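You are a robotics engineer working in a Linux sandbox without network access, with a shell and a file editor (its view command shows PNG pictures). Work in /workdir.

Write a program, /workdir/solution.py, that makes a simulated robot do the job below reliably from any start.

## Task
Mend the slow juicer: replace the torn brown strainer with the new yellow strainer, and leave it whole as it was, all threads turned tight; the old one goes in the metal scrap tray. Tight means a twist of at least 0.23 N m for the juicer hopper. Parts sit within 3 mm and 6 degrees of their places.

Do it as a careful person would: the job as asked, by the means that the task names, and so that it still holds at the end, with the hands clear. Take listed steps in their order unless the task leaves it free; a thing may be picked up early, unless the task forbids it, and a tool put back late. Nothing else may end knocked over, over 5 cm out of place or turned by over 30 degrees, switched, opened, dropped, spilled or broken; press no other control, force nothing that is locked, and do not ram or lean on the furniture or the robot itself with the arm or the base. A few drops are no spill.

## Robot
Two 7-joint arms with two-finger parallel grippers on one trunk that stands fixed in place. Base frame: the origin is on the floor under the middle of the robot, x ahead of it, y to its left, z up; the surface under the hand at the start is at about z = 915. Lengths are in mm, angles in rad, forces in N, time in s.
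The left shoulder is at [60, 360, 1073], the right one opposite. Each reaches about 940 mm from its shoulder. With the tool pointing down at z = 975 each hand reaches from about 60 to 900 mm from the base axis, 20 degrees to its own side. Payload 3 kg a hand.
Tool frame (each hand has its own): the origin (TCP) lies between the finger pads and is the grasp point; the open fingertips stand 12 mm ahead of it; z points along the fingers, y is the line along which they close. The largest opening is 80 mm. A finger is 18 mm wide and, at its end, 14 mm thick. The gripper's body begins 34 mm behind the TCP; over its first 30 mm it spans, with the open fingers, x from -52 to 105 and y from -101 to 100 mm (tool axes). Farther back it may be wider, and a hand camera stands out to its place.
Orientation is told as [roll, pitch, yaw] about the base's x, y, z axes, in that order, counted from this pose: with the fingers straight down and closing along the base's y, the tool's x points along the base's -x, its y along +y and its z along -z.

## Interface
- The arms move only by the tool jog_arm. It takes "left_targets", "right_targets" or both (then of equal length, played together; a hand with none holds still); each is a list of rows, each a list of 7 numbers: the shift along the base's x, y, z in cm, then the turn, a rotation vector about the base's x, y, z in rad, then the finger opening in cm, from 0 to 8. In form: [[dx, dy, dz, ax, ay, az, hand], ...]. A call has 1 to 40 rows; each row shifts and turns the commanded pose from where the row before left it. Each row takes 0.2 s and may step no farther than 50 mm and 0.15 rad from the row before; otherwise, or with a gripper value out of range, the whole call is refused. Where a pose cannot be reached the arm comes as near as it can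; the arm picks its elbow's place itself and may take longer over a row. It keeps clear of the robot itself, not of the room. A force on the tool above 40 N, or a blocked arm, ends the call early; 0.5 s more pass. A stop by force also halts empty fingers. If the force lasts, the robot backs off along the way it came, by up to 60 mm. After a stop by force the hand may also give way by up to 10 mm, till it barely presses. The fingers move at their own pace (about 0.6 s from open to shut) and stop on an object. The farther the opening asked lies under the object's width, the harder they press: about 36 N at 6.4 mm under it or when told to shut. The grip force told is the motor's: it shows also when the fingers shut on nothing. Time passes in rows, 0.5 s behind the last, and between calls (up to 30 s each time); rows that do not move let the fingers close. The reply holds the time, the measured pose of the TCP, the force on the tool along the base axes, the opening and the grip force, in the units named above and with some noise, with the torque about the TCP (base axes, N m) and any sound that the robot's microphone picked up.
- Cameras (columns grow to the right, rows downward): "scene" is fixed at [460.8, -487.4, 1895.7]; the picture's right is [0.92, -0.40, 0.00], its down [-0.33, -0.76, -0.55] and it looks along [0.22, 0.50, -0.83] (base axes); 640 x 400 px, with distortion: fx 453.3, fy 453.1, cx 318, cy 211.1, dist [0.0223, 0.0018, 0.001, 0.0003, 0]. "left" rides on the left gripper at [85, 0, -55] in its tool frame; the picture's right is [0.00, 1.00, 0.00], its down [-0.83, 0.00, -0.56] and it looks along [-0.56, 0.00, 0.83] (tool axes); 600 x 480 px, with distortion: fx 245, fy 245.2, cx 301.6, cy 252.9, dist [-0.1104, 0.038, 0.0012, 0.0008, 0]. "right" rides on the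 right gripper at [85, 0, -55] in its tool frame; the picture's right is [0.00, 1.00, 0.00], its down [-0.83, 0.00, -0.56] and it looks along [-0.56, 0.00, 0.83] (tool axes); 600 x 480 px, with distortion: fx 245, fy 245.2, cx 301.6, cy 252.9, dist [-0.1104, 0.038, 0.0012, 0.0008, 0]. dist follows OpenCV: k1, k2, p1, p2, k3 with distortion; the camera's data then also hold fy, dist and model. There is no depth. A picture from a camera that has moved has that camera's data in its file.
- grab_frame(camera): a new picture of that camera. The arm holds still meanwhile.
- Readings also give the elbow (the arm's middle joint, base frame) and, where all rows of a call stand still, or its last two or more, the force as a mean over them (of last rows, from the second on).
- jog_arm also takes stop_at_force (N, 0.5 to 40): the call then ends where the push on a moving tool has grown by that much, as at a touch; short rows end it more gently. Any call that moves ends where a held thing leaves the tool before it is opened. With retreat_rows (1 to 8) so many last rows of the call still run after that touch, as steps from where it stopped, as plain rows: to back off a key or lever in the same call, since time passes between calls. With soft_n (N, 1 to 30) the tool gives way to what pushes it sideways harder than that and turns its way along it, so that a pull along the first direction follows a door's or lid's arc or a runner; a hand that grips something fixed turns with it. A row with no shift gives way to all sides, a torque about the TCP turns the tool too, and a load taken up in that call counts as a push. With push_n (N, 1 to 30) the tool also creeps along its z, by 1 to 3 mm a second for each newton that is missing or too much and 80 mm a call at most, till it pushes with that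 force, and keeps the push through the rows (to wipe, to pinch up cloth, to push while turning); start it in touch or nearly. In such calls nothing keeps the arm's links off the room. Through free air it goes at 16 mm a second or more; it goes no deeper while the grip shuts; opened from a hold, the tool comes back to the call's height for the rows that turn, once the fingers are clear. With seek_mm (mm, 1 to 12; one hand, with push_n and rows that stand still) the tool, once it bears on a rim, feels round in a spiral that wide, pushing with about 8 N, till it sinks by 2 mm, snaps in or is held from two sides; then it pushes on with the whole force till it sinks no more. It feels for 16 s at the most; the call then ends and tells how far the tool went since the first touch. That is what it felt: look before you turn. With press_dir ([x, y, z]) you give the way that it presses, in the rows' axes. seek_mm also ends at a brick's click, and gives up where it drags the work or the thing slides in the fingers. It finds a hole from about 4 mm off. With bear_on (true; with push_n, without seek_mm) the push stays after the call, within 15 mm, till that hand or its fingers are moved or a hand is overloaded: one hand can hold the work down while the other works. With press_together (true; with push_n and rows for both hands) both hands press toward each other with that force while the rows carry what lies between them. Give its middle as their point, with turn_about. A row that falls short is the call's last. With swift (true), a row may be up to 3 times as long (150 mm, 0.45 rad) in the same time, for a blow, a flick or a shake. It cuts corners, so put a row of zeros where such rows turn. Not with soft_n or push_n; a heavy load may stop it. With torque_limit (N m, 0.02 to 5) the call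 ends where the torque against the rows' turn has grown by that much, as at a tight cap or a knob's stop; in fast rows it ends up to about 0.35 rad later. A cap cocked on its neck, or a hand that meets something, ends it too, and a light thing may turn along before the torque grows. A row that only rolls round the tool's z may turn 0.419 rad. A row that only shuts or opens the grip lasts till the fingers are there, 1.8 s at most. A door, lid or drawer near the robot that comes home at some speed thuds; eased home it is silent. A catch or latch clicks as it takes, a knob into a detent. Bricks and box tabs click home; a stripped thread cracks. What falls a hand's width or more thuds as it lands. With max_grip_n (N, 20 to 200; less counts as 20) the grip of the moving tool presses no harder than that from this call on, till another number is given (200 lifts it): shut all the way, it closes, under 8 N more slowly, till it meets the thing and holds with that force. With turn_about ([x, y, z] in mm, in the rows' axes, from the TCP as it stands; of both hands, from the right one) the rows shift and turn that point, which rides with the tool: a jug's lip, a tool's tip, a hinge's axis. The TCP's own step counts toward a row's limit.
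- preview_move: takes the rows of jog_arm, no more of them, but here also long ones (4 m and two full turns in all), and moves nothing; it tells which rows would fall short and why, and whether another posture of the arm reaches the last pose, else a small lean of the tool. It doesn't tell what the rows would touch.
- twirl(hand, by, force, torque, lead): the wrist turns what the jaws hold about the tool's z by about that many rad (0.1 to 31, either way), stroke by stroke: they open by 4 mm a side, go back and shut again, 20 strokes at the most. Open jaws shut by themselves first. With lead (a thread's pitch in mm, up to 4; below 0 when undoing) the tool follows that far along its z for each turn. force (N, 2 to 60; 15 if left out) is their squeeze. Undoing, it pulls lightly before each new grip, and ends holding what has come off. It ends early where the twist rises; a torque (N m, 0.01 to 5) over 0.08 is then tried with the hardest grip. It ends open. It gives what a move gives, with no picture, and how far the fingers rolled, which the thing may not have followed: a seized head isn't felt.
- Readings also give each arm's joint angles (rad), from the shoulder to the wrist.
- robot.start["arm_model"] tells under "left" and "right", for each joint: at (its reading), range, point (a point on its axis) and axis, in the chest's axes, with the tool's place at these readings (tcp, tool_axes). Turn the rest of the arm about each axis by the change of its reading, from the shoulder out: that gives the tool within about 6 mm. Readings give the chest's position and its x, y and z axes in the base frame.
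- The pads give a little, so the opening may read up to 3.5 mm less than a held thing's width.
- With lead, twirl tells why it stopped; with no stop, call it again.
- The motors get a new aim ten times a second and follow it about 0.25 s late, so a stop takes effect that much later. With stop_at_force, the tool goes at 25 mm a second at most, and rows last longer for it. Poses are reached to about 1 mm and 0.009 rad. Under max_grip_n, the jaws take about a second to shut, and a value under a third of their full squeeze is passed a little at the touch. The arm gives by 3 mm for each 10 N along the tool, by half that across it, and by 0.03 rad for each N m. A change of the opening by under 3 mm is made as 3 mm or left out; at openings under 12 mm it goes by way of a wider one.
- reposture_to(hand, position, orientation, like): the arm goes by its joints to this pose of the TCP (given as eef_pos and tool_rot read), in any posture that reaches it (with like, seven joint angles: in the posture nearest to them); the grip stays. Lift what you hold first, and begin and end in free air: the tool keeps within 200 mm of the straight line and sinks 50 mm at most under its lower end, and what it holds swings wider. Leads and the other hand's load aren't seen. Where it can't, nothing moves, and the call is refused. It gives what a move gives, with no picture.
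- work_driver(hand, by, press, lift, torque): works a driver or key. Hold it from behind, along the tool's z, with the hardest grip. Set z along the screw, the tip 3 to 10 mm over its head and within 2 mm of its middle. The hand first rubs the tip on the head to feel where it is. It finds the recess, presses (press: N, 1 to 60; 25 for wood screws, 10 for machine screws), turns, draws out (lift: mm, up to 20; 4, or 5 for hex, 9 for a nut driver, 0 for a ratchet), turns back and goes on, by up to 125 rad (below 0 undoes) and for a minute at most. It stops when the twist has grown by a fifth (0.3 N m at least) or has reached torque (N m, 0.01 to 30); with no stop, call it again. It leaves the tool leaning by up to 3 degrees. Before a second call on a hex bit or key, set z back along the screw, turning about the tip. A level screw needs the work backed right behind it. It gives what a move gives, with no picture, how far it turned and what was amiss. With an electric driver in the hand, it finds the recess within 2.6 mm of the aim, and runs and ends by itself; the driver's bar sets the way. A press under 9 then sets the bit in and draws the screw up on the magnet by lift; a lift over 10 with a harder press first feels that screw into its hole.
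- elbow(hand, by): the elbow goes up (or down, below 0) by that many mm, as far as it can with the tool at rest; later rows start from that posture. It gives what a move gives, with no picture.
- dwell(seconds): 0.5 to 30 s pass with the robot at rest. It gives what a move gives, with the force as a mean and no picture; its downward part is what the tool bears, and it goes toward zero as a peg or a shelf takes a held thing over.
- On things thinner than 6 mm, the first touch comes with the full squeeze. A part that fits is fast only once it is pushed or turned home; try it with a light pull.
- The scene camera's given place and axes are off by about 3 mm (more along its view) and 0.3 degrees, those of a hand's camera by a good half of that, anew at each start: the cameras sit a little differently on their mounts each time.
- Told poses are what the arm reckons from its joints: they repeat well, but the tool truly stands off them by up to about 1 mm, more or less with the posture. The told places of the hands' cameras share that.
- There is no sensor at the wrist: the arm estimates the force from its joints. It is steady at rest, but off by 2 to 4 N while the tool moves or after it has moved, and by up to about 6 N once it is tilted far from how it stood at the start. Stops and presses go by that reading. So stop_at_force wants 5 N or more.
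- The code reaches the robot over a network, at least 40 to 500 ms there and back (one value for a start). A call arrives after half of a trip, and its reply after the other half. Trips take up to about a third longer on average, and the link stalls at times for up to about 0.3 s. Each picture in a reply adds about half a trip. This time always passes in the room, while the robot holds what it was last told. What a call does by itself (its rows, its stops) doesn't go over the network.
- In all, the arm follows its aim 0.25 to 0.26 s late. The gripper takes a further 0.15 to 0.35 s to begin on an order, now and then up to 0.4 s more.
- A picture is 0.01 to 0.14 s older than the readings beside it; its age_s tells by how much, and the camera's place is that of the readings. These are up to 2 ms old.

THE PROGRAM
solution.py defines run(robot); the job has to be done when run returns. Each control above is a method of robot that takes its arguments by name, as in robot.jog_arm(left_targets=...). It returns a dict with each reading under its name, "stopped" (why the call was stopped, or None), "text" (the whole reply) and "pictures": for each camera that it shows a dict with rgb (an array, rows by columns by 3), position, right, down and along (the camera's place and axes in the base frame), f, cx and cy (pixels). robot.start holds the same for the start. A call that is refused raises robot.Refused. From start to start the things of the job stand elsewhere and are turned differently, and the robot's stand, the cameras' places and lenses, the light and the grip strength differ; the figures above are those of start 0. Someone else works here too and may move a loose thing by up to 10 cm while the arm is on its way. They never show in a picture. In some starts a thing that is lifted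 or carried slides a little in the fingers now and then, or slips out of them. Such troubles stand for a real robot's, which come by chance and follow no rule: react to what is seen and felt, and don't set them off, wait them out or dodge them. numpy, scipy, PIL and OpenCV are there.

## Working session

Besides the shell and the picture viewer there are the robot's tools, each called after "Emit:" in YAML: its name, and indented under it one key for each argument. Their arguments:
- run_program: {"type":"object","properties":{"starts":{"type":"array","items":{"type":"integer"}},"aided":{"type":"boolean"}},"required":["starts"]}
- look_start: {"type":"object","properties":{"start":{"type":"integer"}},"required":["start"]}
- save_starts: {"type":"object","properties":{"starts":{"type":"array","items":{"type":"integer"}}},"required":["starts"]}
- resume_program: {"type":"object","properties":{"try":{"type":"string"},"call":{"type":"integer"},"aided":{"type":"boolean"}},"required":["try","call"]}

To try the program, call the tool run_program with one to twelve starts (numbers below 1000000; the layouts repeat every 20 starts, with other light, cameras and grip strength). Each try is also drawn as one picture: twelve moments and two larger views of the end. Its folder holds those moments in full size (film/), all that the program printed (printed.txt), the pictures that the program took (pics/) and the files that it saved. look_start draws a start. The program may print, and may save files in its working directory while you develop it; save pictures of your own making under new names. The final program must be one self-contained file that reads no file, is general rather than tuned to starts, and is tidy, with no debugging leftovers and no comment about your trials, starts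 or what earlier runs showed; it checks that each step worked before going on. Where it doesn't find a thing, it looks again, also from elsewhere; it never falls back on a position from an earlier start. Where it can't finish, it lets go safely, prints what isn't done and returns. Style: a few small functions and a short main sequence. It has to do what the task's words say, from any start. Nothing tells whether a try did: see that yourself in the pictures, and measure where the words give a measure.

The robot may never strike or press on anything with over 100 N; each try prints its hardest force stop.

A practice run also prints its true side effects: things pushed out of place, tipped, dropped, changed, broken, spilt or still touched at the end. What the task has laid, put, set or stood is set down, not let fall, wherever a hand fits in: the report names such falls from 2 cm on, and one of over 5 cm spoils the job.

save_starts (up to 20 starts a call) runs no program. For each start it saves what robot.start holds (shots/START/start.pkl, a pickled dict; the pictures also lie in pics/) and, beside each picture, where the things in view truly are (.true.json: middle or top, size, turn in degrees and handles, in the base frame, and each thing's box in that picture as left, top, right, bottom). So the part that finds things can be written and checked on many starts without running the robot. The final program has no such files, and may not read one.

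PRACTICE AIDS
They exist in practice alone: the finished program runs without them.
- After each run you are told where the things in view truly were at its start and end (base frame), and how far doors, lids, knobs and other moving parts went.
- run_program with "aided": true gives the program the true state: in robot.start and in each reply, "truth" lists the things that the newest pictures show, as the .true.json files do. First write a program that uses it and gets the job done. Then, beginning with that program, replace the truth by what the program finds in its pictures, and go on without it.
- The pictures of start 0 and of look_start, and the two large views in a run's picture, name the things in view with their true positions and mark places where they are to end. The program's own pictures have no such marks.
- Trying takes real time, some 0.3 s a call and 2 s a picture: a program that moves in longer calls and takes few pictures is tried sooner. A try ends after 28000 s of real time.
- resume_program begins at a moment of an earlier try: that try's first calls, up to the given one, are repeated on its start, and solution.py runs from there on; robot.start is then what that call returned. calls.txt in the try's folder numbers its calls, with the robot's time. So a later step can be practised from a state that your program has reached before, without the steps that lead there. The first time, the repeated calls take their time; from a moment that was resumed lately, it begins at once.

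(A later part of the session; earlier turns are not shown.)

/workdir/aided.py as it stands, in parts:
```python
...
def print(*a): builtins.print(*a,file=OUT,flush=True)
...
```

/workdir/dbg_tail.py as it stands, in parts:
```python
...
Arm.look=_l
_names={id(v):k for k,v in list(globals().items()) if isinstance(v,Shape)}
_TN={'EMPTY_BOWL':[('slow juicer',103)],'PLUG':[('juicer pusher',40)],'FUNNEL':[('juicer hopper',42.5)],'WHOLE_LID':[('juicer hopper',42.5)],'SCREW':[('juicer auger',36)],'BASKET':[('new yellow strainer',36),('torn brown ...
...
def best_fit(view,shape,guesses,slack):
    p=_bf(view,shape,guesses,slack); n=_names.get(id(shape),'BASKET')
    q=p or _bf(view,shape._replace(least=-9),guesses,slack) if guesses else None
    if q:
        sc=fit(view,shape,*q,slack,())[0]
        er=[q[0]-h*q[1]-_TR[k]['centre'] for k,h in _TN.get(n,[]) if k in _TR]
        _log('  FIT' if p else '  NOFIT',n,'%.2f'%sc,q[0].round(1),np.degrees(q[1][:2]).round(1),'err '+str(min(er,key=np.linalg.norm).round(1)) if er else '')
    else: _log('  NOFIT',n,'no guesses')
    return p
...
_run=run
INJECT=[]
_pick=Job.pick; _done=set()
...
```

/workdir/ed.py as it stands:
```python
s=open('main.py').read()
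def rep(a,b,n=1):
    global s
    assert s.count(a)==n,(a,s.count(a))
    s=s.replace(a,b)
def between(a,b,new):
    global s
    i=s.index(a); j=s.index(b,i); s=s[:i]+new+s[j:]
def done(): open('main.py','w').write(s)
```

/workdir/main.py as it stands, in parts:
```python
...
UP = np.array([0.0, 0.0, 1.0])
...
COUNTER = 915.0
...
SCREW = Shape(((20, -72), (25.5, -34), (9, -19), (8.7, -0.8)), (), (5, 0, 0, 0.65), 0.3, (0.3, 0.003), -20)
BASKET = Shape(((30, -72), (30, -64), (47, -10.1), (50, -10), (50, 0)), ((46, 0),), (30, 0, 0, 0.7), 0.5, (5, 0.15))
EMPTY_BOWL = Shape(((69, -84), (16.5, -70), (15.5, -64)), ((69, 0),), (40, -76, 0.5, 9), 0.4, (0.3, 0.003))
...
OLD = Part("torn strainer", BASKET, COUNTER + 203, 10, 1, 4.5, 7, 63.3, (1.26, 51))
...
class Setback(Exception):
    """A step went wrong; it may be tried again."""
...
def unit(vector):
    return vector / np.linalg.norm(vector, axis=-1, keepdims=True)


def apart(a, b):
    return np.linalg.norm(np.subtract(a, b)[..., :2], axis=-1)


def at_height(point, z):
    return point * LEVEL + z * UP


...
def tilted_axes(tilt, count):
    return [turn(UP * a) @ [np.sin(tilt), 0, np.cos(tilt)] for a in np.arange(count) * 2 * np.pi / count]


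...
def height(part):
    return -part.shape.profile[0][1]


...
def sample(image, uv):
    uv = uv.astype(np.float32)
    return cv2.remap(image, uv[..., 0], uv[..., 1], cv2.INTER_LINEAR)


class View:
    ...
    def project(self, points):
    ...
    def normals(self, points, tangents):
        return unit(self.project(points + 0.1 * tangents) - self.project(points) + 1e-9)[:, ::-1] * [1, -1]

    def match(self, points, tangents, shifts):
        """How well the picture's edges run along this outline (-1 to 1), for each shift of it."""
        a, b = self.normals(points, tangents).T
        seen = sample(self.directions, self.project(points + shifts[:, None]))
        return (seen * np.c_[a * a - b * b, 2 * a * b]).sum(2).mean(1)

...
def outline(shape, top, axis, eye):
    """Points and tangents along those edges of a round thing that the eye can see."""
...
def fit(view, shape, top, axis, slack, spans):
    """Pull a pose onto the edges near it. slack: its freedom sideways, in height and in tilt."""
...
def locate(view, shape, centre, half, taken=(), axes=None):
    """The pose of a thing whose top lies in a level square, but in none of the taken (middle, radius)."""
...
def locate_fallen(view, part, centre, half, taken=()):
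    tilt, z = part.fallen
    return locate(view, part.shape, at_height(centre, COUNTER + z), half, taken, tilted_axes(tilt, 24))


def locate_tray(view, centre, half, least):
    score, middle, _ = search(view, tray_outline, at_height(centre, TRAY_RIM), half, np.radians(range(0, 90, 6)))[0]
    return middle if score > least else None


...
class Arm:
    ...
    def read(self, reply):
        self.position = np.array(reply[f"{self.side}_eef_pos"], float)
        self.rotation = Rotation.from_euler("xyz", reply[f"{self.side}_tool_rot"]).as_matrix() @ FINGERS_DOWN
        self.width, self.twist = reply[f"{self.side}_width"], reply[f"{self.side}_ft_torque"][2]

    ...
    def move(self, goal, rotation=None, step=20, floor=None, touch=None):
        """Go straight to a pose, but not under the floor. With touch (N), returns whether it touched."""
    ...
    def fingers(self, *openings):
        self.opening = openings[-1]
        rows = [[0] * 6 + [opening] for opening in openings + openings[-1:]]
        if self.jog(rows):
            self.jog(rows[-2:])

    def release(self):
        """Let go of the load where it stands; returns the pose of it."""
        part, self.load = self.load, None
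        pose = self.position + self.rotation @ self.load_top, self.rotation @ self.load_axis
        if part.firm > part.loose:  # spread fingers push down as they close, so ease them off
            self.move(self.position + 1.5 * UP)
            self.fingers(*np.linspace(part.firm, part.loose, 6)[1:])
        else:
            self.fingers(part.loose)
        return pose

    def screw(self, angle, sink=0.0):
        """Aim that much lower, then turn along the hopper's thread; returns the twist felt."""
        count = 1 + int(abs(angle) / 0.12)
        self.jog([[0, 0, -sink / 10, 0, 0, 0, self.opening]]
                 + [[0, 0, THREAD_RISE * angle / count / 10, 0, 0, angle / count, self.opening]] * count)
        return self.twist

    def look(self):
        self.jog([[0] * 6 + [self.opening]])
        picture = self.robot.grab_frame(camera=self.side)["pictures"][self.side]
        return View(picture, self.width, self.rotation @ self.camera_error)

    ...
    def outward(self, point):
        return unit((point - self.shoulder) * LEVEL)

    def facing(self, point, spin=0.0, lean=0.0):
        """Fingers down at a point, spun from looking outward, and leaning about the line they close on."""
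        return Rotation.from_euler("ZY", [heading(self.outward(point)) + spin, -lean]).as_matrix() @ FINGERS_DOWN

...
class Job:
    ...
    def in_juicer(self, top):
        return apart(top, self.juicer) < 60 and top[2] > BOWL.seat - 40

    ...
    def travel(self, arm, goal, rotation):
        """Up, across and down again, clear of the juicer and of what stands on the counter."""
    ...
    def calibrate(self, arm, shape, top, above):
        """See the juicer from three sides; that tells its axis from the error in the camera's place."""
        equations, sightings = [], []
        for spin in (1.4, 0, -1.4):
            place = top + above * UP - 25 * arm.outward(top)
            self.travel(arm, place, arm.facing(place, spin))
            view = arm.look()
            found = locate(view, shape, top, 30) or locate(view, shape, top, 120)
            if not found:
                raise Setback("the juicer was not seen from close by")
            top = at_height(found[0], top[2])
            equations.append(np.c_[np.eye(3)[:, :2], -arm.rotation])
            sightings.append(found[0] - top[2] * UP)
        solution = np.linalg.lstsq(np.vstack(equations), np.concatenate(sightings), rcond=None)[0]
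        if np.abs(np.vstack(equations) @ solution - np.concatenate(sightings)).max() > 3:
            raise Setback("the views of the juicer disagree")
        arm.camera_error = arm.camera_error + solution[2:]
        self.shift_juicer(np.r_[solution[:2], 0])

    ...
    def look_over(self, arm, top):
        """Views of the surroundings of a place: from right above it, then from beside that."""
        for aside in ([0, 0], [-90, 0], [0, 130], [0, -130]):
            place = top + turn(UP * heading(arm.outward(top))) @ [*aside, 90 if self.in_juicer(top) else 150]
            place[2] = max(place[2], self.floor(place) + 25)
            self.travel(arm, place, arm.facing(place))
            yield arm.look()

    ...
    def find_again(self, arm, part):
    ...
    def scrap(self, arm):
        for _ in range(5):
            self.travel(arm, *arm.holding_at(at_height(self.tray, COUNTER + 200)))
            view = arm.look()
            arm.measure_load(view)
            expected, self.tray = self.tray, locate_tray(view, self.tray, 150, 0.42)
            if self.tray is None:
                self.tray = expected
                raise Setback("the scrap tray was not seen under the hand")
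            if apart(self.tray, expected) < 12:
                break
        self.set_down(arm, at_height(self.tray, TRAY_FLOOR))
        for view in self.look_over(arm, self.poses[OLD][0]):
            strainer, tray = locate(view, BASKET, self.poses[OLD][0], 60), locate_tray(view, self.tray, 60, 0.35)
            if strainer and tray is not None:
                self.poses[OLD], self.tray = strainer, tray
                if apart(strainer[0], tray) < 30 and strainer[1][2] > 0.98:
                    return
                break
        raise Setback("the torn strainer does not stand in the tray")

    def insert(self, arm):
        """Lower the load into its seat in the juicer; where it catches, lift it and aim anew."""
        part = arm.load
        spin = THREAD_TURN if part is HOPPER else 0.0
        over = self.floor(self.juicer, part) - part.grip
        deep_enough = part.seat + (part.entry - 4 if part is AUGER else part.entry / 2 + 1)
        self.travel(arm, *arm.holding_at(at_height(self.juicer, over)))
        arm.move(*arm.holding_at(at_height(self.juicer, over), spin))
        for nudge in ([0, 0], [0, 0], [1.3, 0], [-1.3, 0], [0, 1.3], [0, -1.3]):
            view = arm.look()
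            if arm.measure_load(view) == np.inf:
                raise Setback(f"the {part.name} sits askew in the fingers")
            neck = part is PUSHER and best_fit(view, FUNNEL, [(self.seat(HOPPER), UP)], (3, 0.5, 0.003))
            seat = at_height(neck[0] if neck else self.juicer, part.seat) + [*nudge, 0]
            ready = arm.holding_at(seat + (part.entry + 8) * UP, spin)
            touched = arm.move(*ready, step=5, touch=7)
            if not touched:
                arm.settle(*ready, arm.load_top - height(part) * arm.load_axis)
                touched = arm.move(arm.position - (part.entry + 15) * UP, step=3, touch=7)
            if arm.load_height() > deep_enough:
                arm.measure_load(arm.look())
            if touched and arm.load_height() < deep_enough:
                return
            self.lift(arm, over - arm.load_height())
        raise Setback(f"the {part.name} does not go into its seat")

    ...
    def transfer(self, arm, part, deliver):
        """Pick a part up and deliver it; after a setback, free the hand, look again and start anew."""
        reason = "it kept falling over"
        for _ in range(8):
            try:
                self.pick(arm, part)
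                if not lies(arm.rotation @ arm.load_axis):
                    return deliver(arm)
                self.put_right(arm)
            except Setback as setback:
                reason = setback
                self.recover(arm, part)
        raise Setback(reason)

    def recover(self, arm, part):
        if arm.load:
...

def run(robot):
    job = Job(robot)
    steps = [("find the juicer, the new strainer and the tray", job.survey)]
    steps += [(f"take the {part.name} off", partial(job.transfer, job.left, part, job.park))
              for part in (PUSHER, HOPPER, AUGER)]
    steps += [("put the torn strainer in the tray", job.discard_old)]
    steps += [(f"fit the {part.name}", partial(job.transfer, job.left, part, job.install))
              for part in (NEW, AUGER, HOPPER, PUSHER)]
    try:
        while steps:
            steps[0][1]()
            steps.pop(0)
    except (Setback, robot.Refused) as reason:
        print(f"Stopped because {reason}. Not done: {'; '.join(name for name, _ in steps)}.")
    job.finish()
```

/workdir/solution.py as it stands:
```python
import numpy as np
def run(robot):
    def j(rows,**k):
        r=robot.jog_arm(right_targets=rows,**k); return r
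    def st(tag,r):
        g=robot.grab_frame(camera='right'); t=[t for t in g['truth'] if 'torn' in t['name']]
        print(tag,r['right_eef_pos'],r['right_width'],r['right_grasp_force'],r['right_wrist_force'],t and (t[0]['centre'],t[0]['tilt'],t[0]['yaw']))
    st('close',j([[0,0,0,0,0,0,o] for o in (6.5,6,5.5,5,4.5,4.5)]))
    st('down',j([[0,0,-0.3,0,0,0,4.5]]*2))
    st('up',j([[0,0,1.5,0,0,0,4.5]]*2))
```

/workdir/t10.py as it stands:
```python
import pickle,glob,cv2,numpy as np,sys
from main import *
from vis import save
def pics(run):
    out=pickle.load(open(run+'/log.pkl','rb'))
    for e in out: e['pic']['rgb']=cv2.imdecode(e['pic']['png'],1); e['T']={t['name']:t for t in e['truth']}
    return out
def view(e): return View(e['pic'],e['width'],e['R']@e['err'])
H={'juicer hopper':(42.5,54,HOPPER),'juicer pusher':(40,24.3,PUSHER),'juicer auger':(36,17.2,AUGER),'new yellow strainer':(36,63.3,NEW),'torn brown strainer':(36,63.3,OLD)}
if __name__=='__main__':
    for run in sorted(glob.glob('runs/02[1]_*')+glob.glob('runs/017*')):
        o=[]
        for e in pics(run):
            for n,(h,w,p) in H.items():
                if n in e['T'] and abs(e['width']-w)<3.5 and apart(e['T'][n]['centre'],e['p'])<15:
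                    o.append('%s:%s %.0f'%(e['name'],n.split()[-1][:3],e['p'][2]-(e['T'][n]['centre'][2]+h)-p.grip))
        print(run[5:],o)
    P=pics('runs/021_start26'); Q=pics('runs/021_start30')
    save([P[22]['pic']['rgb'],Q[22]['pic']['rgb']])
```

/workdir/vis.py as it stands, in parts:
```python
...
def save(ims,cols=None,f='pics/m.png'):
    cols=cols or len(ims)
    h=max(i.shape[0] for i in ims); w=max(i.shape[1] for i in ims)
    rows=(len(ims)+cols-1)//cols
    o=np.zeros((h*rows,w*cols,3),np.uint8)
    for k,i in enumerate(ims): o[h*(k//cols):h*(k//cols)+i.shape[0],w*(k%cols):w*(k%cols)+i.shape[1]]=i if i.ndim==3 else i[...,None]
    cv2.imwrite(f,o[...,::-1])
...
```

```bash
cd /workdir; grep -h -B7 -E "FIT BASKET 0.(5|6)" runs/017_*/out.txt runs/021_*/out.txt runs/022_*/out.txt | grep -E "^>|FIT|^--" | cut -c1-140; grep -h -B8 -E "WHOLE_LID 0.(69|72)" runs/021_start30/out.txt | cut -c1-150
```

```text
  FIT BASKET 0.78 [ 608.3   89.5 1111.8] [ 0.5 -0.1] err [ 3.   1.5 -6.2]
  FIT BASKET 0.60 [ 603.1   84.9 1116.2] [ 1.8 -1.9] err [-3.  -1.9 -1.8]
--
  FIT BASKET 0.78 [ 568.1   70.8 1114.1] [0.5 0. ] err [-3.2  0.8 -3.9]
  FIT BASKET 0.56 [ 566.8   74.7 1117.1] [1.5 1.8] err [-5.1  3.6 -0.9]
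> pick right torn strainer
  FIT BASKET 0.69 [ 570.1   71.6 1117.1] [0.4 0.1] err [-1.2  1.6 -0.9]
--
  FIT BASKET 0.78 [ 591.3   76.6 1118. ] [0.2 0.1] err [-0.8 -2.4  0. ]
> pick right torn strainer
  FIT BASKET 0.68 [ 591.7   79.4 1118.2] [-0.1  0.2] err [-0.2  0.3  0.2]
--
  FIT BASKET 0.77 [ 567.9   71.  1114.2] [0.5 0.1] err [-2.4  0.9 -3.8]
  FIT BASKET 0.58 [ 566.6   74.8 1116.9] [1.4 1.9] err [-4.3  3.6 -1. ]
--
  FIT BASKET 0.77 [ 605.5   87.9 1119. ] [ 0.1 -0.1] err [ 0.4 -1.   1. ]
> pick right torn strainer
  FIT BASKET 0.69 [ 605.1   88.3 1117.9] [0.2 0. ] err [ 0.  -0.7 -0.1]
--
  FIT BASKET 0.74 [ 570.7   68.5 1118.3] [0.  0.1] err [ 0.7 -2.5  0.3]
> pick right torn strainer
  FIT BASKET 0.66 [ 570.9   69.1 1118.3] [-0.1  0.1] err [ 0.9 -1.9  0.3]
--
  FIT BASKET 0.80 [ 575.8   52.5 1116.3] [0. 0.] err [ 1.8  1.4 -1.7]
> pick right torn strainer
  FIT BASKET 0.69 [ 574.1   50.9 1118. ] [ 0.  -0.2] err [ 0.1 -0.   0. ]
  8 l1 t=25.2 p=[479.6, 300.8, 1329.9] r=[0.0, 0.0, 0.0] F=[-0.1, 0.0, -1.7] Tz=-0.01 w=80.0  
  9 l1 t=26.1 p=[479.6, 300.8, 1330.0] r=[0.0, 0.0, 0.0] F=[-0.2, 0.0, -1.7] Tz=-0.01 w=80.0  
  PIC 2
  FIT WHOLE_LID 0.74 [ 619.3   64.8 1191.1] [-0. -0.] err [ 3.3 -0.2 -3.4]
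> calibrate left [ 619.3   64.8 1195. ]
  11 l14 t=31.8 p=[597.6, 76.6, 1256.8] r=[0.003, -0.003, 0.913] F=[-2.0, 0.5, -0.7] Tz=-0.1 w=80.0  
  12 l1 t=32.7 p=[597.5, 76.6, 1257.1] r=[0.002, -0.003, 0.911] F=[-1.8, 0.5, -1.5] Tz=-0.14 w=80.0  
  PIC 3
  FIT WHOLE_LID 0.72 [ 619.8   65.9 1189.7] [-0.  0.] err [ 3.8  0.9 -4.8]
  14 l12 t=36.2 p=[597.8, 78.2, 1257.3] r=[-0.002, 0.0, -0.484] F=[-1.9, 0.5, -1.5] Tz=-0.23 w=80.0  
  15 l1 t=37.1 p=[597.7, 78.2, 1257.6] r=[0.0, 0.0, -0.48] F=[-1.9, 0.4, -1.8] Tz=-0.28 w=80.0  
  PIC 4
  FIT WHOLE_LID 0.69 [ 619.9   62.4 1190. ] [0. 0.] err [ 3.9 -2.6 -4.5]
```

```bash
cd /workdir; cat > t13.py <<'EOF'
from t10 import *
def over(v,shape,top,axis,z=3):
    pts,tan=outline(shape,top,axis,v.eye); uv=v.project(pts)
    a,b=v.normals(pts,tan).T; m=(sample(v.directions,uv[None])[0]*np.c_[a*a-b*b,2*a*b]).sum(1)
    c=uv.mean(0).astype(int); x0,y0=np.clip(c[0]-100,0,400),np.clip(c[1]-80,0,320)
    im=cv2.resize(v.picture['rgb'][y0:y0+160,x0:x0+200],None,fx=z,fy=z,interpolation=cv2.INTER_CUBIC)
    for p,k in zip(uv,m): cv2.circle(im,tuple(((p-[x0,y0]+.5)*z).astype(int).tolist()),1,(0,255,0) if k>0.4 else (255,0,255),-1)
    return im
if __name__=='__main__':
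    P=pics('runs/023_start7'); out=[]
    for k in (24,25,26,28):
        v=view(P[k]); ax=unit(np.array([0.44,0.85,0.31])); top=np.array([586.6,-164.1,969.7])
        sc,top,ax=max([fit(v,BASKET,top,ax,(6,2,.1),s) for s in ((3,2,2),(8,6,4,3,2,2))],key=lambda f:f[0]); print(sc,top,ax)
        out.append(over(v,BASKET,top,ax))
    save(out)
EOF
python t13.py
```

```text
0.6450869534467781 [ 586.01881037 -165.43172106  969.71611082] [0.43906208 0.84463018 0.3063076 ]
0.5178269551922284 [ 585.68435959 -165.10008033  969.71038541] [0.43775413 0.84423594 0.30925233]
0.4870480288137444 [ 586.19870186 -165.22035094  969.73494492] [0.44288618 0.84006659 0.31327297]
0.4440627691233314 [ 585.42505188 -164.60047118  969.69393314] [0.44381389 0.84427049 0.30039402]
```

View /workdir/pics/m.png

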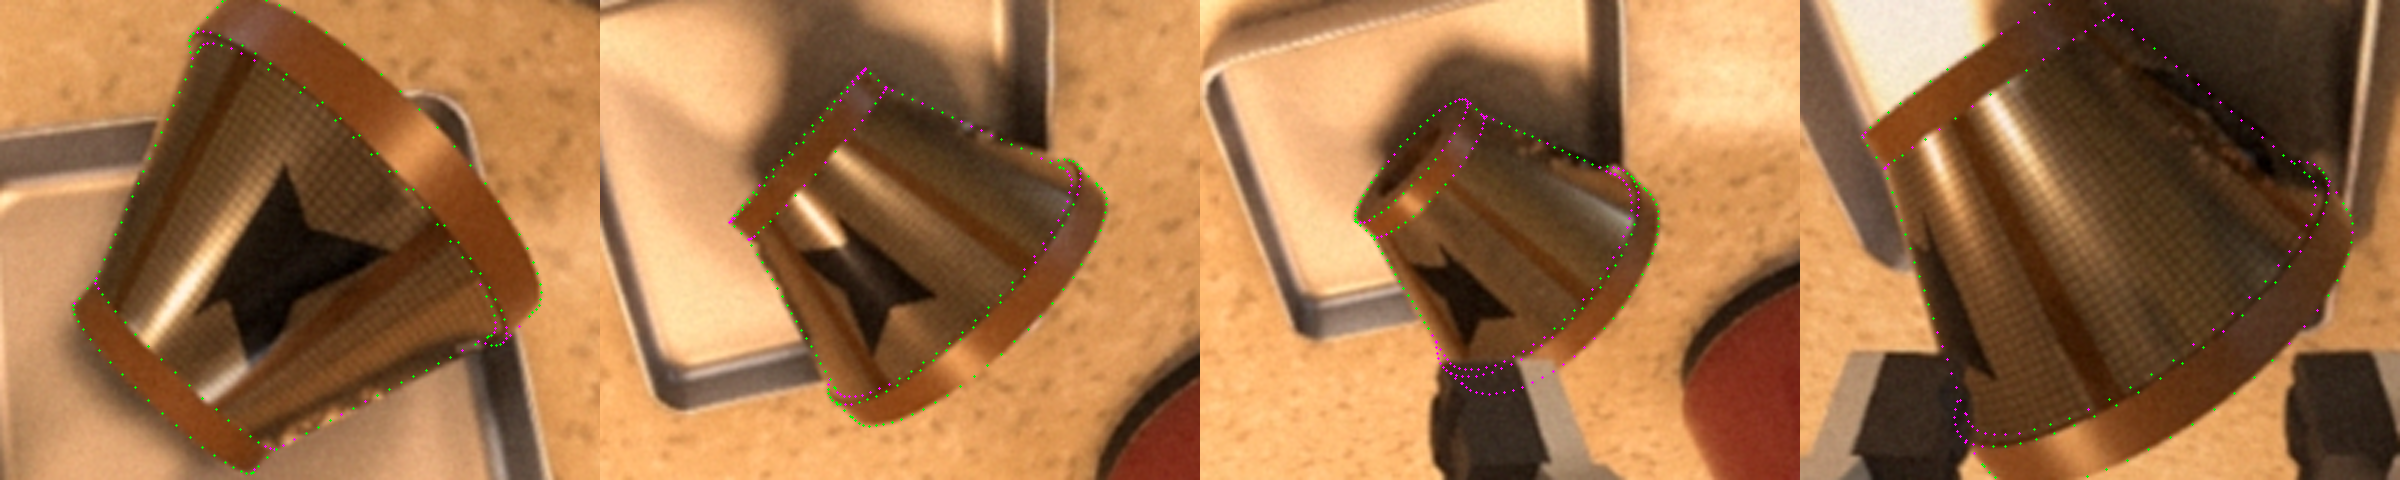

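```bash
cd /workdir; cat > e.py <<'EOF'
from ed import *
rep("(30, 0, 0, 0.7), 0.5, (5, 0.15))","(30, 0, 0, 0.7), 0.6, (5, 0.15))")
rep("""    tilt, z = part.fallen
    return locate(view, part.shape, at_height(centre, COUNTER + z), half, taken, tilted_axes(tilt, 24))""",
"""    tilt, z = part.fallen
    shape = part.shape._replace(least=min(part.shape.least, 0.42))  # its own shadow swallows some of its edges
    return locate(view, shape, at_height(centre, COUNTER + z), half, taken, tilted_axes(tilt, 24))""")
between("        if part.firm > part.loose:  # spread","    def screw(","""        if part.firm < part.loose:
            self.fingers(part.loose)
            return pose
        start, inward = self.position + 1.5 * UP, -self.rotation @ self.load_axis
        self.move(start)  # spread fingers push down as they close, so ease them off
        self.fingers(*np.linspace(part.firm, part.loose, 6)[1:])
        for _ in range(4):  # a rim that clings to a finger is felt, and comes off, when the hand dips
            if not self.move(start + 10 * inward, step=3, touch=9):
                break
            self.move(start - 5 * inward)
        return pose

""")
rep("""        equations, sightings = [], []
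        for spin in (1.4, 0, -1.4):
            place = top + above * UP - 25 * arm.outward(top)
            self.travel(arm, place, arm.facing(place, spin))
            view = arm.look()
            found = locate(view, shape, top, 30) or locate(view, shape, top, 120)
            if not found:
                raise Setback("the juicer was not seen from close by")
            top = at_height(found[0], top[2])
            equations.append(np.c_[np.eye(3)[:, :2], -arm.rotation])
            sightings.append(found[0] - top[2] * UP)
""","""        shape, level, equations, sightings = shape._replace(slack=(5, 0.003)), top[2], [], []
        for spin in (1.4, 0, -1.4):
            place = at_height(top, level + above) - 25 * arm.outward(top)
            self.travel(arm, place, arm.facing(place, spin))
            view = arm.look()
            found = locate(view, shape, top, 30) or locate(view, shape, top, 120)
            if not found:
                raise Setback("the juicer was not seen from close by")
            top = found[0]
            equations.append(np.c_[np.eye(3)[:, :2], -arm.rotation])
            sightings.append(top - level * UP)
""")
between("        for view in self.look_over(arm, self.poses[OLD][0]):","    def insert(","""        self.poses[OLD] = self.find_again(arm, OLD)
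        if not self.scrapped(arm):
            raise Setback("the torn strainer is not in the tray")

    def scrapped(self, arm):
        \"\"\"Whether the torn strainer, where it was last seen, is within the tray.\"\"\"
        top, axis = self.poses[OLD]
        middle = top - axis * height(OLD) / 2
        if apart(middle, self.tray) > 100 or self.in_juicer(top):
            return False
        trays = (locate_tray(view, self.tray, 120, 0.42) for view in self.look_over(arm, top))
        self.tray = next((tray for tray in trays if tray is not None), self.tray)
        return apart(middle, self.tray) < 30

""")
rep("""                reason = setback
                self.recover(arm, part)
""","""                reason = setback
                self.recover(arm, part)
                if part is OLD and self.scrapped(arm):
                    return
""")
done()
EOF
python e.py; cat > t14.py <<'EOF'
from t10 import *
import re
for run in sorted(glob.glob('runs/02[123]_*')+glob.glob('runs/017*')):
    P=pics(run); txt=open(run+'/out.txt').read()
    i=txt.find('> calibrate right')
    if i<0: continue
    ks=[int(k) for k in re.findall(r'PIC (\d+)',txt[i:])[:3]]
    top=np.array([float(x) for x in re.match(r'> calibrate right \[(.*?)\]',txt[i:])[1].split()]); level=top[2]
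    shape=BASKET._replace(slack=(5,.003)); E=[];S=[];sc=[]
    for k in ks:
        v=view(P[k]); f=locate(v,shape,top,30)
        if not f: sc.append(None); continue
        top=f[0]; sc.append(round(fit(v,shape,*f,(1,1,1),())[0],2)); E.append(np.c_[np.eye(3)[:,:2],-P[k]['R']]); S.append(top-level*UP)
    sol=np.linalg.lstsq(np.vstack(E),np.concatenate(S),rcond=None)[0]
    print(run[5:],sc,(sol[:2]-P[ks[-1]]['T']['torn brown strainer']['centre'][:2]).round(1),sol[2:].round(1),np.abs(np.vstack(E)@sol-np.concatenate(S)).max().round(1), re.findall(r'CAL (.*?\])',txt)[1])
EOF
python t14.py
```

```text
017_start0 [np.float64(0.82), np.float64(0.77), np.float64(0.79)] [ 0.5 -0. ] [ 3.1  0.7 -6.4] 0.3 [ 2.5  2.4 -4.7]
017_start1 [np.float64(0.83), np.float64(0.78), np.float64(0.79)] [1.4 0.3] [-2.3  0.3  0.3] 0.1 [-2.3  0.3  0.3]
017_start12 [np.float64(0.84), np.float64(0.81), np.float64(0.79)] [1.  1.4] [ 1.3 -1.4 -5.5] 0.2 [ 1.2 -1.3 -5.4]
021_start20 [np.float64(0.8), np.float64(0.81), np.float64(0.8)] [ 1.1 -0.9] [ 2.2 -0.2 -2.4] 0.1 [ 2.2 -0.2 -2.4]
021_start26 [np.float64(0.82), np.float64(0.77), np.float64(0.78)] [-1.9  0.1] [-0.2 -1.2 -4. ] 0.2 [-2.2 -0.7 -2.8]
021_start30 [np.float64(0.86), np.float64(0.79), np.float64(0.81)] [0.7 1.8] [ 0.5  0.7 -2. ] 0.1 [ 0.5  0.6 -2.1]
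021_start34 [np.float64(0.82), np.float64(0.82), np.float64(0.83)] [-1.4  0.7] [ 1.7  1.9 -1.5] 0.1 [ 1.7  1.9 -1.4]
021_start38 [np.float64(0.82), np.float64(0.79), np.float64(0.81)] [ 0.6 -1. ] [-0.   1.2  0.7] 0.2 [-0.   1.1  0.8]
021_start42 [np.float64(0.81), np.float64(0.8), np.float64(0.79)] [0.4 1.4] [ 1.8 -0.  -4. ] 0.3 [ 1.8 -0.  -3.8]
021_start43 [np.float64(0.85), np.float64(0.81), np.float64(0.82)] [-0.  -0.2] [ 1.   1.8 -1. ] 0.2 [ 1.   1.7 -1.1]
021_start45 [np.float64(0.81), np.float64(0.78), np.float64(0.82)] [ 1.1 -0.8] [-0.6 -1.1 -1.7] 0.2 [-0.6 -1.1 -1.5]
021_start49 [np.float64(0.8), np.float64(0.81), np.float64(0.8)] [-0.4  0.2] [ 1.5 -0.2 -1.9] 0.2 [ 1.5 -0.1 -1.8]
021_start53 [np.float64(0.81), np.float64(0.78), np.float64(0.8)] [0.1 0.9] [-3.1 -0.8 -0.9] 0.3 [-3.1 -0.8 -0.9]
021_start56 [np.float64(0.8), np.float64(0.77), np.float64(0.77)] [-0.2  0.3] [ 1.3  2.4 -0.1] 0.2 [ 1.4  2.3 -0.1]
021_start7 [np.float64(0.84), np.float64(0.78), np.float64(0.8)] [-1.   0.2] [-0.6  0.5  1. ] 0.1 [-0.6  0.5  0.9]
022_start26 [np.float64(0.81), np.float64(0.77), np.float64(0.79)] [-1.1  0.2] [-0.2 -1.2 -4.1] 0.1 [-2.1 -0.7 -2.9]
022_start60 [np.float64(0.77), np.float64(0.78), np.float64(0.76)] [ 0.3 -0.8] [0.3 0.1 0.9] 0.1 [0.3 0.1 1. ]
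022_start61 [np.float64(0.84), np.float64(0.8), np.float64(0.8)] [-1.  -0.1] [-2.8 -0.7 -1.2] 0.3 [-2.8 -0.7 -1.3]
022_start64 [np.float64(0.81), np.float64(0.77), np.float64(0.75)] [0.4 1.1] [-3.   0.1 -0.2] 0.0 [-3.   0.1 -0.1]
022_start66 [np.float64(0.79), np.float64(0.75), np.float64(0.74)] [ 0.8 -1.9] [0.2 0.6 0.4] 0.2 [0.2 0.6 0.4]
022_start67 [np.float64(0.84), np.float64(0.8), np.float64(0.84)] [-1.5  2.2] [1.2 0.9 0.1] 0.2 [1.2 0.9 0.2]
022_start68 [np.float64(0.83), np.float64(0.81), np.float64(0.8)] [ 0.2 -0.1] [ 0.2 -2.3 -1.5] 0.2 [ 0.2 -2.3 -1.5]
022_start70 [np.float64(0.79), np.float64(0.8), np.float64(0.81)] [ 0.8 -0.7] [ 0.2 -0.2 -1.3] 0.1 [ 0.2 -0.2 -1.3]
022_start71 [np.float64(0.86), np.float64(0.82), np.float64(0.84)] [ 0.1 -0.3] [ 0.6  0.7 -2.4] 0.2 [ 0.6  0.8 -2.2]
022_start75 [np.float64(0.84), np.float64(0.77), np.float64(0.77)] [-0.3  0.5] [-1.1  0.9 -4.7] 0.2 [-1.2  0.6 -3.7]
022_start77 [np.float64(0.87), np.float64(0.81), np.float64(0.83)] [ 1.1 -1.9] [1.4 1.2 1.2] 0.2 [1.4 1.2 1.3]
023_start12 [np.float64(0.84), np.float64(0.81), np.float64(0.79)] [1.1 0.5] [ 1.2 -1.4 -5.5] 0.1 [ 1.2 -1.4 -5.4]
023_start38 [np.float64(0.82), np.float64(0.79), np.float64(0.8)] [ 0.7 -0.8] [-0.2  1.2  0.6] 0.1 [-0.2  1.2  0.7]
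023_start53 [np.float64(0.83), np.float64(0.78), np.float64(0.8)] [0.1 0.6] [-3.  -0.8 -0.8] 0.2 [-3.  -0.8 -0.7]
023_start66 [np.float64(0.79), np.float64(0.74), np.float64(0.73)] [ 0.9 -0.9] [-0.   0.8  0.3] 0.1 [0.  0.7 0.3]
023_start67 [np.float64(0.84), np.float64(0.81), np.float64(0.83)] [-1.3  2.2] [1.3 0.9 0. ] 0.1 [1.2 0.9 0.2]
023_start7 [np.float64(0.85), np.float64(0.77), np.float64(0.8)] [-1.2 -0.4] [-0.7  0.5  0.8] 0.2 [-0.7  0.4  0.8]
```

```bash
cd /workdir; python - <<'EOF'
s=open('dbg_tail.py').read()
s=s.replace("""def run(robot):
    try:""","""def run(robot):
    if INJECT: INJECT[:]=[INJECT[int(robot.start['pictures']['scene']['rgb'].sum())%len(INJECT)]]
    try:""")
s=s.replace("for k,h in _TN.get(n,[])","for k,h in _TN.get(n,[])").replace("n=_names.get(id(shape),'BASKET')","n=_names[shape.profile]").replace("_names={id(v):k","_names={v.profile:k")
open('dbg_tail.py','w').write(s)
EOF
cat main.py > solution.py; sed "s/^INJECT=\[\]/INJECT=['new strainer','auger','pusher']/" dbg_tail.py >> solution.py; python -c "import solution; print(solution.INJECT)"; rm -f out.txt
```

```text
['new strainer', 'auger', 'pusher']
```

Emit:
run_program:
  starts: [7,0,1,2,3,4,5,8,12]
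  aided: true

```text
start 7: the program ran to its end; ended at 421 s after 243 calls; force stops 0; side effects: none; picture: runs/026_start7/film.png
truly, at the start (base frame, mm): slow juicer middle [656.0, 33.0, 1017.0], turned -157.0 degrees; new yellow strainer middle [658.0, 331.0, 960.0], turned 12.0 degrees; juicer pusher middle [657.0, 34.0, 1180.0], turned -157.0 degrees; juicer hopper middle [657.0, 34.0, 1152.0], turned -157.0 degrees; torn brown strainer middle [657.0, 34.0, 1082.0], turned -157.0 degrees; scrap tray top [568.0, -210.0, 919.0], turned -65.0 degrees
truly, at the end (base frame, mm): slow juicer middle [656.0, 33.0, 1017.0], turned -163.0 degrees; new yellow strainer middle [656.0, 33.0, 1082.0], turned -20.0 degrees; juicer pusher middle [656.0, 33.0, 1180.0], turned -147.0 degrees; juicer hopper middle [657.0, 33.0, 1152.0], turned -163.0 degrees; torn brown strainer middle [564.0, -207.0, 955.0], turned -169.0 degrees; scrap tray top [568.0, -210.0, 919.0], turned -65.0 degrees; metal scrap tray middle [568.0, -210.0, 929.0], turned -65.0 degrees; small white board middle [621.0, 333.0, 919.0], turned -94.0 degrees
truly, parts that move: salad spinner lid turns from 0 (shut) to 100 (open) degrees: -0 at the start, -0 to -0 on the way, -0 at the end; hand coffee mill grounds drawer slides from 0 (shut) to 75 (open) mm: 0 at the start, 0 to 0 on the way, 0 at the end; salad spinner basket turns from 0 (shut) to 90 (open) degrees: 0 at the start, 0 to 0 on the way, 0 at the end; salad spinner crank turns from 0 (shut) to 360 (open) degrees: -0 at the start, -0 to -0 on the way, -0 at the end; hand coffee mill crank turns from 0 (shut) to 360 (open) degrees: 0 at the start, 0 to 0 on the way, 0 at the end

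start 0: the program ran to its end; ended at 739 s after 434 calls; force stops 0; side effects: none; picture: runs/026_start0/film.png
truly, at the start (base frame, mm): slow juicer middle [605.0, 88.0, 1017.0], turned -73.0 degrees; new yellow strainer middle [564.0, 348.0, 960.0], turned -91.0 degrees; juicer pusher middle [605.0, 89.0, 1180.0], turned -73.0 degrees; juicer hopper middle [605.0, 89.0, 1152.0], turned -73.0 degrees; torn brown strainer middle [605.0, 89.0, 1082.0], turned -73.0 degrees; scrap tray top [569.0, -218.0, 919.0], turned -122.0 degrees; small white board middle [564.0, 348.0, 919.0], turned -91.0 degrees; orange t-shirt middle [573.0, 569.0, 947.0], its own corners (two of the hem, then the upper outer ends) [[494.0, 565.0, 916.0], [566.0, 573.0, 916.0], [622.0, 471.0, 916.0], [518.0, 646.0, 916.0]], the middle of its top edge [657.0, 546.0, 920.0], 20% lying open
truly, at the end (base frame, mm): slow juicer middle [605.0, 88.0, 1017.0], turned -73.0 degrees; new yellow strainer middle [604.0, 88.0, 1082.0], turned -116.0 degrees; juicer auger middle [727.0, 147.0, 943.0], turned -16.0 degrees; juicer pusher middle [778.0, 535.0, 955.0], turned -31.0 degrees; juicer hopper middle [799.0, 391.0, 957.0], turned -44.0 degrees; torn brown strainer middle [570.0, -218.0, 955.0], turned -97.0 degrees; scrap tray top [569.0, -218.0, 919.0], turned -122.0 degrees; small white board middle [564.0, 348.0, 919.0], turned -91.0 degrees; metal scrap tray middle [569.0, -218.0, 929.0], turned -122.0 degrees
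truly, parts that move: hand coffee mill crank turns from 0 (shut) to 360 (open) degrees: 0 at the start, 0 to 0 on the way, 0 at the end; salad spinner lid turns from 0 (shut) to 100 (open) degrees: -0 at the start, -0 to -0 on the way, -0 at the end; hand coffee mill grounds drawer slides from 0 (shut) to 75 (open) mm: 0 at the start, 0 to 0 on the way, 0 at the end; salad spinner basket turns from 0 (shut) to 90 (open) degrees: 0 at the start, 0 to 0 on the way, 0 at the end; salad spinner crank turns from 0 (shut) to 360 (open) degrees: -0 at the start, -0 to -0 on the way, -0 at the end
setback: the auger could not be pinned down
setback: the auger could not be pinned down
setback: the auger could not be pinned down
setback: the auger could not be pinned down
setback: the auger could not be pinned down
setback: the auger could not be pinned down
setback: the auger could not be pinned down
Stopped because the auger could not be pinned down. Not done: fit the auger; fit the hopper; fit the pusher.

start 1: the program ran to its end; ended at 411 s after 259 calls; force stops 0; side effects: none; picture: runs/026_start1/film.png
truly, at the start (base frame, mm): slow juicer middle [554.0, 112.0, 1017.0], turned -91.0 degrees; new yellow strainer middle [474.0, 363.0, 958.0], turned -16.0 degrees; juicer pusher middle [554.0, 113.0, 1180.0], turned -91.0 degrees; juicer hopper middle [554.0, 113.0, 1152.0], turned -91.0 degrees; torn brown strainer middle [554.0, 113.0, 1082.0], turned -91.0 degrees; scrap tray top [503.0, -164.0, 919.0], turned -97.0 degrees; metal scrap tray middle [503.0, -164.0, 929.0], turned -97.0 degrees; small white board middle [562.0, 382.0, 919.0], turned -94.0 degrees
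truly, at the end (base frame, mm): slow juicer middle [554.0, 112.0, 1017.0], turned -91.0 degrees; new yellow strainer middle [554.0, 113.0, 1082.0], turned -42.0 degrees; juicer auger middle [797.0, 182.0, 943.0], turned 158.0 degrees; juicer pusher middle [693.0, 573.0, 955.0], turned -45.0 degrees; juicer hopper middle [791.0, 466.0, 957.0], turned -56.0 degrees; torn brown strainer middle [508.0, -163.0, 955.0], turned -124.0 degrees; scrap tray top [503.0, -164.0, 919.0], turned -97.0 degrees; small white board middle [562.0, 382.0, 919.0], turned -94.0 degrees; metal scrap tray middle [503.0, -164.0, 929.0], turned -97.0 degrees
truly, parts that move: salad spinner lid turns from 0 (shut) to 100 (open) degrees: -0 at the start, -0 to -0 on the way, -0 at the end; salad spinner basket turns from 0 (shut) to 90 (open) degrees: 0 at the start, 0 to 0 on the way, 0 at the end; salad spinner crank turns from 0 (shut) to 360 (open) degrees: -0 at the start, -0 to -0 on the way, -0 at the end; hand coffee mill grounds drawer slides from 0 (shut) to 75 (open) mm: 0 at the start, 0 to 0 on the way, 0 at the end
setback: the auger could not be pinned down
setback: the auger could not be pinned down
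setback: the auger is out of reach
setback: the auger is out of reach
setback: the auger is out of reach
setback: the auger is out of reach
setback: the auger is out of reach
Stopped because the auger is out of reach. Not done: fit the auger; fit the hopper; fit the pusher.

start 2: the program ran to its end; ended at 537 s after 424 calls; force stops 0; side effects: none; picture: runs/026_start2/film.png
truly, at the start (base frame, mm): slow juicer middle [523.0, 131.0, 1017.0], turned -95.0 degrees; new yellow strainer middle [553.0, 457.0, 958.0], turned -150.0 degrees; juicer pusher middle [523.0, 132.0, 1180.0], turned -95.0 degrees; juicer hopper middle [523.0, 132.0, 1152.0], turned -95.0 degrees; torn brown strainer middle [523.0, 132.0, 1082.0], turned -95.0 degrees; scrap tray top [516.0, -132.0, 919.0], turned -113.0 degrees; metal scrap tray middle [516.0, -132.0, 929.0], turned -113.0 degrees
truly, at the end (base frame, mm): slow juicer middle [523.0, 131.0, 1017.0], turned -95.0 degrees; new yellow strainer middle [523.0, 132.0, 1082.0], turned 174.0 degrees; juicer auger middle [676.0, 296.0, 942.0], turned 42.0 degrees; juicer pusher middle [713.0, 572.0, 955.0], turned -51.0 degrees; juicer hopper middle [793.0, 453.0, 957.0], turned -61.0 degrees; torn brown strainer middle [514.0, -133.0, 955.0], turned -115.0 degrees; scrap tray top [516.0, -132.0, 919.0], turned -113.0 degrees; small white board middle [573.0, 361.0, 919.0], turned -106.0 degrees; metal scrap tray middle [516.0, -132.0, 929.0], turned -113.0 degrees
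truly, parts that move: hand coffee mill crank turns from 0 (shut) to 360 (open) degrees: 0 at the start, 0 to 0 on the way, 0 at the end; salad spinner lid turns from 0 (shut) to 100 (open) degrees: -0 at the start, -0 to -0 on the way, -0 at the end; hand coffee mill grounds drawer slides from 0 (shut) to 75 (open) mm: 0 at the start, 0 to 0 on the way, 0 at the end; salad spinner basket turns from 0 (shut) to 90 (open) degrees: 0 at the start, 0 to 0 on the way, 0 at the end; salad spinner crank turns from 0 (shut) to 360 (open) degrees: -0 at the start, -0 to -0 on the way, -0 at the end
setback: the auger could not be pinned down
setback: the auger could not be pinned down
setback: the auger could not be pinned down
setback: the auger could not be pinned down
setback: the auger could not be pinned down
setback: the auger could not be pinned down
setback: the auger could not be pinned down
Stopped because the auger could not be pinned down. Not done: fit the auger; fit the hopper; fit the pusher.

start 3: the program ran to its end; ended at 287 s after 145 calls; force stops 0; side effects: juicer strainer is still touched; picture: runs/026_start3/film.png
truly, at the start (base frame, mm): slow juicer middle [549.0, 123.0, 1017.0], turned -111.0 degrees; new yellow strainer middle [491.0, 418.0, 960.0], turned -142.0 degrees; juicer pusher middle [550.0, 124.0, 1180.0], turned -111.0 degrees; juicer hopper middle [550.0, 124.0, 1152.0], turned -111.0 degrees; torn brown strainer middle [550.0, 124.0, 1082.0], turned -111.0 degrees; scrap tray top [528.0, -194.0, 919.0], turned -122.0 degrees
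truly, at the end (base frame, mm): slow juicer middle [549.0, 122.0, 1017.0], turned -111.0 degrees; new yellow strainer middle [784.0, 213.0, 1016.0], turned 105.0 degrees; juicer auger middle [799.0, 330.0, 951.0], turned -87.0 degrees; juicer pusher middle [698.0, 582.0, 955.0], turned -66.0 degrees; juicer hopper middle [791.0, 470.0, 957.0], turned -77.0 degrees; torn brown strainer middle [529.0, -193.0, 955.0], turned -141.0 degrees; scrap tray top [528.0, -194.0, 919.0], turned -122.0 degrees; leaflet middle [988.0, 55.0, 1048.0], turned -90.0 degrees; salad spinner crank middle [1030.0, 325.0, 983.0], turned to -0.0 degrees (shut 0.0, open 360.0); small white board middle [555.0, 373.0, 919.0], turned -64.0 degrees; salad spinner lid middle [1028.0, 480.0, 1063.0], turned to -0.0 degrees (shut 0.0, open 100.0); salad spinner middle [1030.0, 472.0, 985.0], turned -90.0 degrees; salad spinner basket middle [1030.0, 480.0, 978.0], turned to 0.0 degrees (shut 0.0, open 90.0); walnut middle [1145.0, 159.0, 929.0], turned -41.0 degrees; metal scrap tray middle [528.0, -194.0, 929.0], turned -122.0 degrees
truly, parts that move: hand coffee mill crank turns from 0 (shut) to 360 (open) degrees: 0 at the start, 0 to 0 on the way, 0 at the end; salad spinner lid turns from 0 (shut) to 100 (open) degrees: -0 at the start, -0 to -0 on the way, -0 at the end; hand coffee mill grounds drawer slides from 0 (shut) to 75 (open) mm: 0 at the start, 0 to 0 on the way, 0 at the end; salad spinner basket turns from 0 (shut) to 90 (open) degrees: 0 at the start, 0 to 0 on the way, 0 at the end; salad spinner crank turns from 0 (shut) to 360 (open) degrees: -0 at the start, -0 to -0 on the way, -0 at the end
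setback: the left hand did not get where it was sent
setback: the left hand did not get where it was sent
Stopped because the left hand did not get where it was sent. Not done: fit the new strainer; fit the auger; fit the hopper; fit the pusher.
setback: the left hand did not get where it was sent
The left hand is not clear: the left hand did not get where it was sent.

start 4: the program ran to its end; ended at 518 s after 274 calls; force stops 0; side effects: none; picture: runs/026_start4/film.png
truly, at the start (base frame, mm): slow juicer middle [514.0, 123.0, 1017.0], turned -70.0 degrees; new yellow strainer middle [514.0, 419.0, 960.0], turned 93.0 degrees; juicer pusher middle [514.0, 124.0, 1180.0], turned -70.0 degrees; juicer hopper middle [514.0, 124.0, 1152.0], turned -70.0 degrees; torn brown strainer middle [514.0, 124.0, 1082.0], turned -70.0 degrees; scrap tray top [513.0, -166.0, 919.0], turned -100.0 degrees
truly, at the end (base frame, mm): slow juicer middle [512.0, 124.0, 1017.0], turned -75.0 degrees; new yellow strainer middle [512.0, 126.0, 1082.0], turned 52.0 degrees; juicer pusher middle [512.0, 126.0, 1180.0], turned -159.0 degrees; juicer hopper middle [512.0, 126.0, 1152.0], turned -74.0 degrees; torn brown strainer middle [511.0, -166.0, 955.0], turned -93.0 degrees; scrap tray top [513.0, -166.0, 919.0], turned -100.0 degrees; small white board middle [542.0, 362.0, 919.0], turned -93.0 degrees; metal scrap tray middle [513.0, -166.0, 929.0], turned -100.0 degrees
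truly, parts that move: hand coffee mill crank turns from 0 (shut) to 360 (open) degrees: 0 at the start, 0 to 0 on the way, 0 at the end; salad spinner lid turns from 0 (shut) to 100 (open) degrees: -0 at the start, -0 to -0 on the way, -0 at the end; hand coffee mill grounds drawer slides from 0 (shut) to 75 (open) mm: 0 at the start, 0 to 0 on the way, 0 at the end; salad spinner basket turns from 0 (shut) to 90 (open) degrees: 0 at the start, 0 to 0 on the way, 0 at the end; salad spinner crank turns from 0 (shut) to 360 (open) degrees: -0 at the start, -0 to -0 on the way, -0 at the end

start 5: the program ran to its end; ended at 460 s after 292 calls; force stops 0; side effects: spinner lid was changed; picture: runs/026_start5/film.png
truly, at the start (base frame, mm): slow juicer middle [585.0, 153.0, 1017.0], turned -83.0 degrees; new yellow strainer middle [576.0, 370.0, 960.0], turned 167.0 degrees; juicer pusher middle [584.0, 154.0, 1180.0], turned -83.0 degrees; juicer hopper middle [584.0, 154.0, 1152.0], turned -83.0 degrees; torn brown strainer middle [584.0, 154.0, 1082.0], turned -83.0 degrees; scrap tray top [553.0, -108.0, 919.0], turned -72.0 degrees
truly, at the end (base frame, mm): slow juicer middle [583.0, 154.0, 1017.0], turned -89.0 degrees; new yellow strainer middle [583.0, 156.0, 1082.0], turned 139.0 degrees; juicer pusher middle [582.0, 155.0, 1180.0], turned 24.0 degrees; juicer hopper middle [583.0, 155.0, 1152.0], turned -88.0 degrees; torn brown strainer middle [552.0, -108.0, 955.0], turned -100.0 degrees; scrap tray top [553.0, -108.0, 919.0], turned -72.0 degrees; small white board middle [589.0, 420.0, 919.0], turned -55.0 degrees
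truly, parts that move: hand coffee mill crank turns from 0 (shut) to 360 (open) degrees: 0 at the start, 0 to 0 on the way, 0 at the end; salad spinner lid turns from 0 (shut) to 100 (open) degrees: -0 at the start, -0 to 8.6 on the way, 8.6 at the end; salad spinner basket turns from 0 (shut) to 90 (open) degrees: 0 at the start, 0 to 0.1 on the way, 0.1 at the end; hand coffee mill grounds drawer slides from 0 (shut) to 75 (open) mm: 0 at the start, 0 to 0 on the way, 0 at the end; salad spinner crank turns from 0 (shut) to 360 (open) degrees: -0 at the start, -0 to -0 on the way, -0 at the end

start 8: the program ran to its end; ended at 366 s after 201 calls; force stops 0; side effects: none; picture: runs/026_start8/film.png
truly, at the start (base frame, mm): slow juicer middle [575.0, 50.0, 1017.0], turned -74.0 degrees; new yellow strainer middle [570.0, 297.0, 960.0], turned 123.0 degrees; juicer pusher middle [574.0, 51.0, 1180.0], turned -74.0 degrees; juicer hopper middle [574.0, 51.0, 1152.0], turned -74.0 degrees; torn brown strainer middle [574.0, 51.0, 1082.0], turned -74.0 degrees; scrap tray top [552.0, -236.0, 919.0], turned -80.0 degrees
truly, at the end (base frame, mm): slow juicer middle [577.0, 52.0, 1017.0], turned -75.0 degrees; new yellow strainer middle [604.0, 317.0, 964.0], turned 166.0 degrees; juicer auger middle [788.0, 255.0, 951.0], turned -51.0 degrees; juicer pusher middle [750.0, 499.0, 955.0], turned -31.0 degrees; juicer hopper middle [839.0, 387.0, 957.0], turned -41.0 degrees; torn brown strainer middle [550.0, -237.0, 955.0], turned -100.0 degrees; scrap tray top [552.0, -236.0, 919.0], turned -80.0 degrees; metal scrap tray middle [552.0, -236.0, 929.0], turned -80.0 degrees; small white board middle [634.0, 304.0, 919.0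], turned -82.0 degrees
truly, parts that move: salad spinner lid turns from 0 (shut) to 100 (open) degrees: -0 at the start, -0 to -0 on the way, -0 at the end; salad spinner basket turns from 0 (shut) to 90 (open) degrees: 0 at the start, 0 to 0 on the way, 0 at the end; hand coffee mill grounds drawer slides from 0 (shut) to 75 (open) mm: 0 at the start, 0 to 0 on the way, 0 at the end; salad spinner crank turns from 0 (shut) to 360 (open) degrees: -0 at the start, -0 to -0 on the way, -0 at the end
setback: the left hand did not get where it was sent
setback: the left hand did not get where it was sent
setback: the left hand did not get where it was sent
setback: the left hand did not get where it was sent
setback: the left hand did not get where it was sent
setback: the left hand did not get where it was sent
setback: the left hand did not get where it was sent
Stopped because the left hand did not get where it was sent. Not done: fit the new strainer; fit the auger; fit the hopper; fit the pusher.

start 12: the program ran to its end; ended at 468 s after 275 calls; force stops 4, the hardest at 47 N; side effects: none; picture: runs/026_start12/film.png
truly, at the start (base frame, mm): slow juicer middle [576.0, 41.0, 1017.0], turned -98.0 degrees; new yellow strainer middle [542.0, 243.0, 957.0], turned -180.0 degrees; juicer pusher middle [576.0, 42.0, 1180.0], turned -98.0 degrees; juicer hopper middle [576.0, 42.0, 1152.0], turned -98.0 degrees; torn brown strainer middle [576.0, 42.0, 1082.0], turned -98.0 degrees; scrap tray top [537.0, -183.0, 919.0], turned -90.0 degrees
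truly, at the end (base frame, mm): slow juicer middle [575.0, 41.0, 1017.0], turned -100.0 degrees; new yellow strainer middle [576.0, 43.0, 1082.0], turned 161.0 degrees; juicer pusher middle [827.0, 523.0, 941.0], turned -44.0 degrees; juicer hopper middle [575.0, 42.0, 1152.0], turned -98.0 degrees; torn brown strainer middle [536.0, -184.0, 955.0], turned -116.0 degrees; scrap tray top [537.0, -183.0, 919.0], turned -90.0 degrees; small white board middle [589.0, 335.0, 919.0], turned -91.0 degrees; metal scrap tray middle [537.0, -183.0, 929.0], turned -90.0 degrees
truly, parts that move: salad spinner lid turns from 0 (shut) to 100 (open) degrees: -0 at the start, -0 to -0 on the way, -0 at the end; salad spinner basket turns from 0 (shut) to 90 (open) degrees: 0 at the start, 0 to 0 on the way, 0 at the end; hand coffee mill grounds drawer slides from 0 (shut) to 75 (open) mm: 0 at the start, 0 to 0 on the way, 0 at the end; salad spinner crank turns from 0 (shut) to 360 (open) degrees: -0 at the start, -0 to -0 on the way, -0 at the end; hand coffee mill crank turns from 0 (shut) to 360 (open) degrees: 0 at the start, 0 to 0 on the way, 0 at the end
setback: the left hand did not get where it was sent
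setback: the left hand did not get where it was sent
setback: the left hand did not get where it was sent
setback: the left hand did not get where it was sent
setback: the left hand did not get where it was sent
setback: the left hand did not get where it was sent
setback: the left hand did not get where it was sent
Stopped because the left hand did not get where it was sent. Not done: fit the pusher.
```

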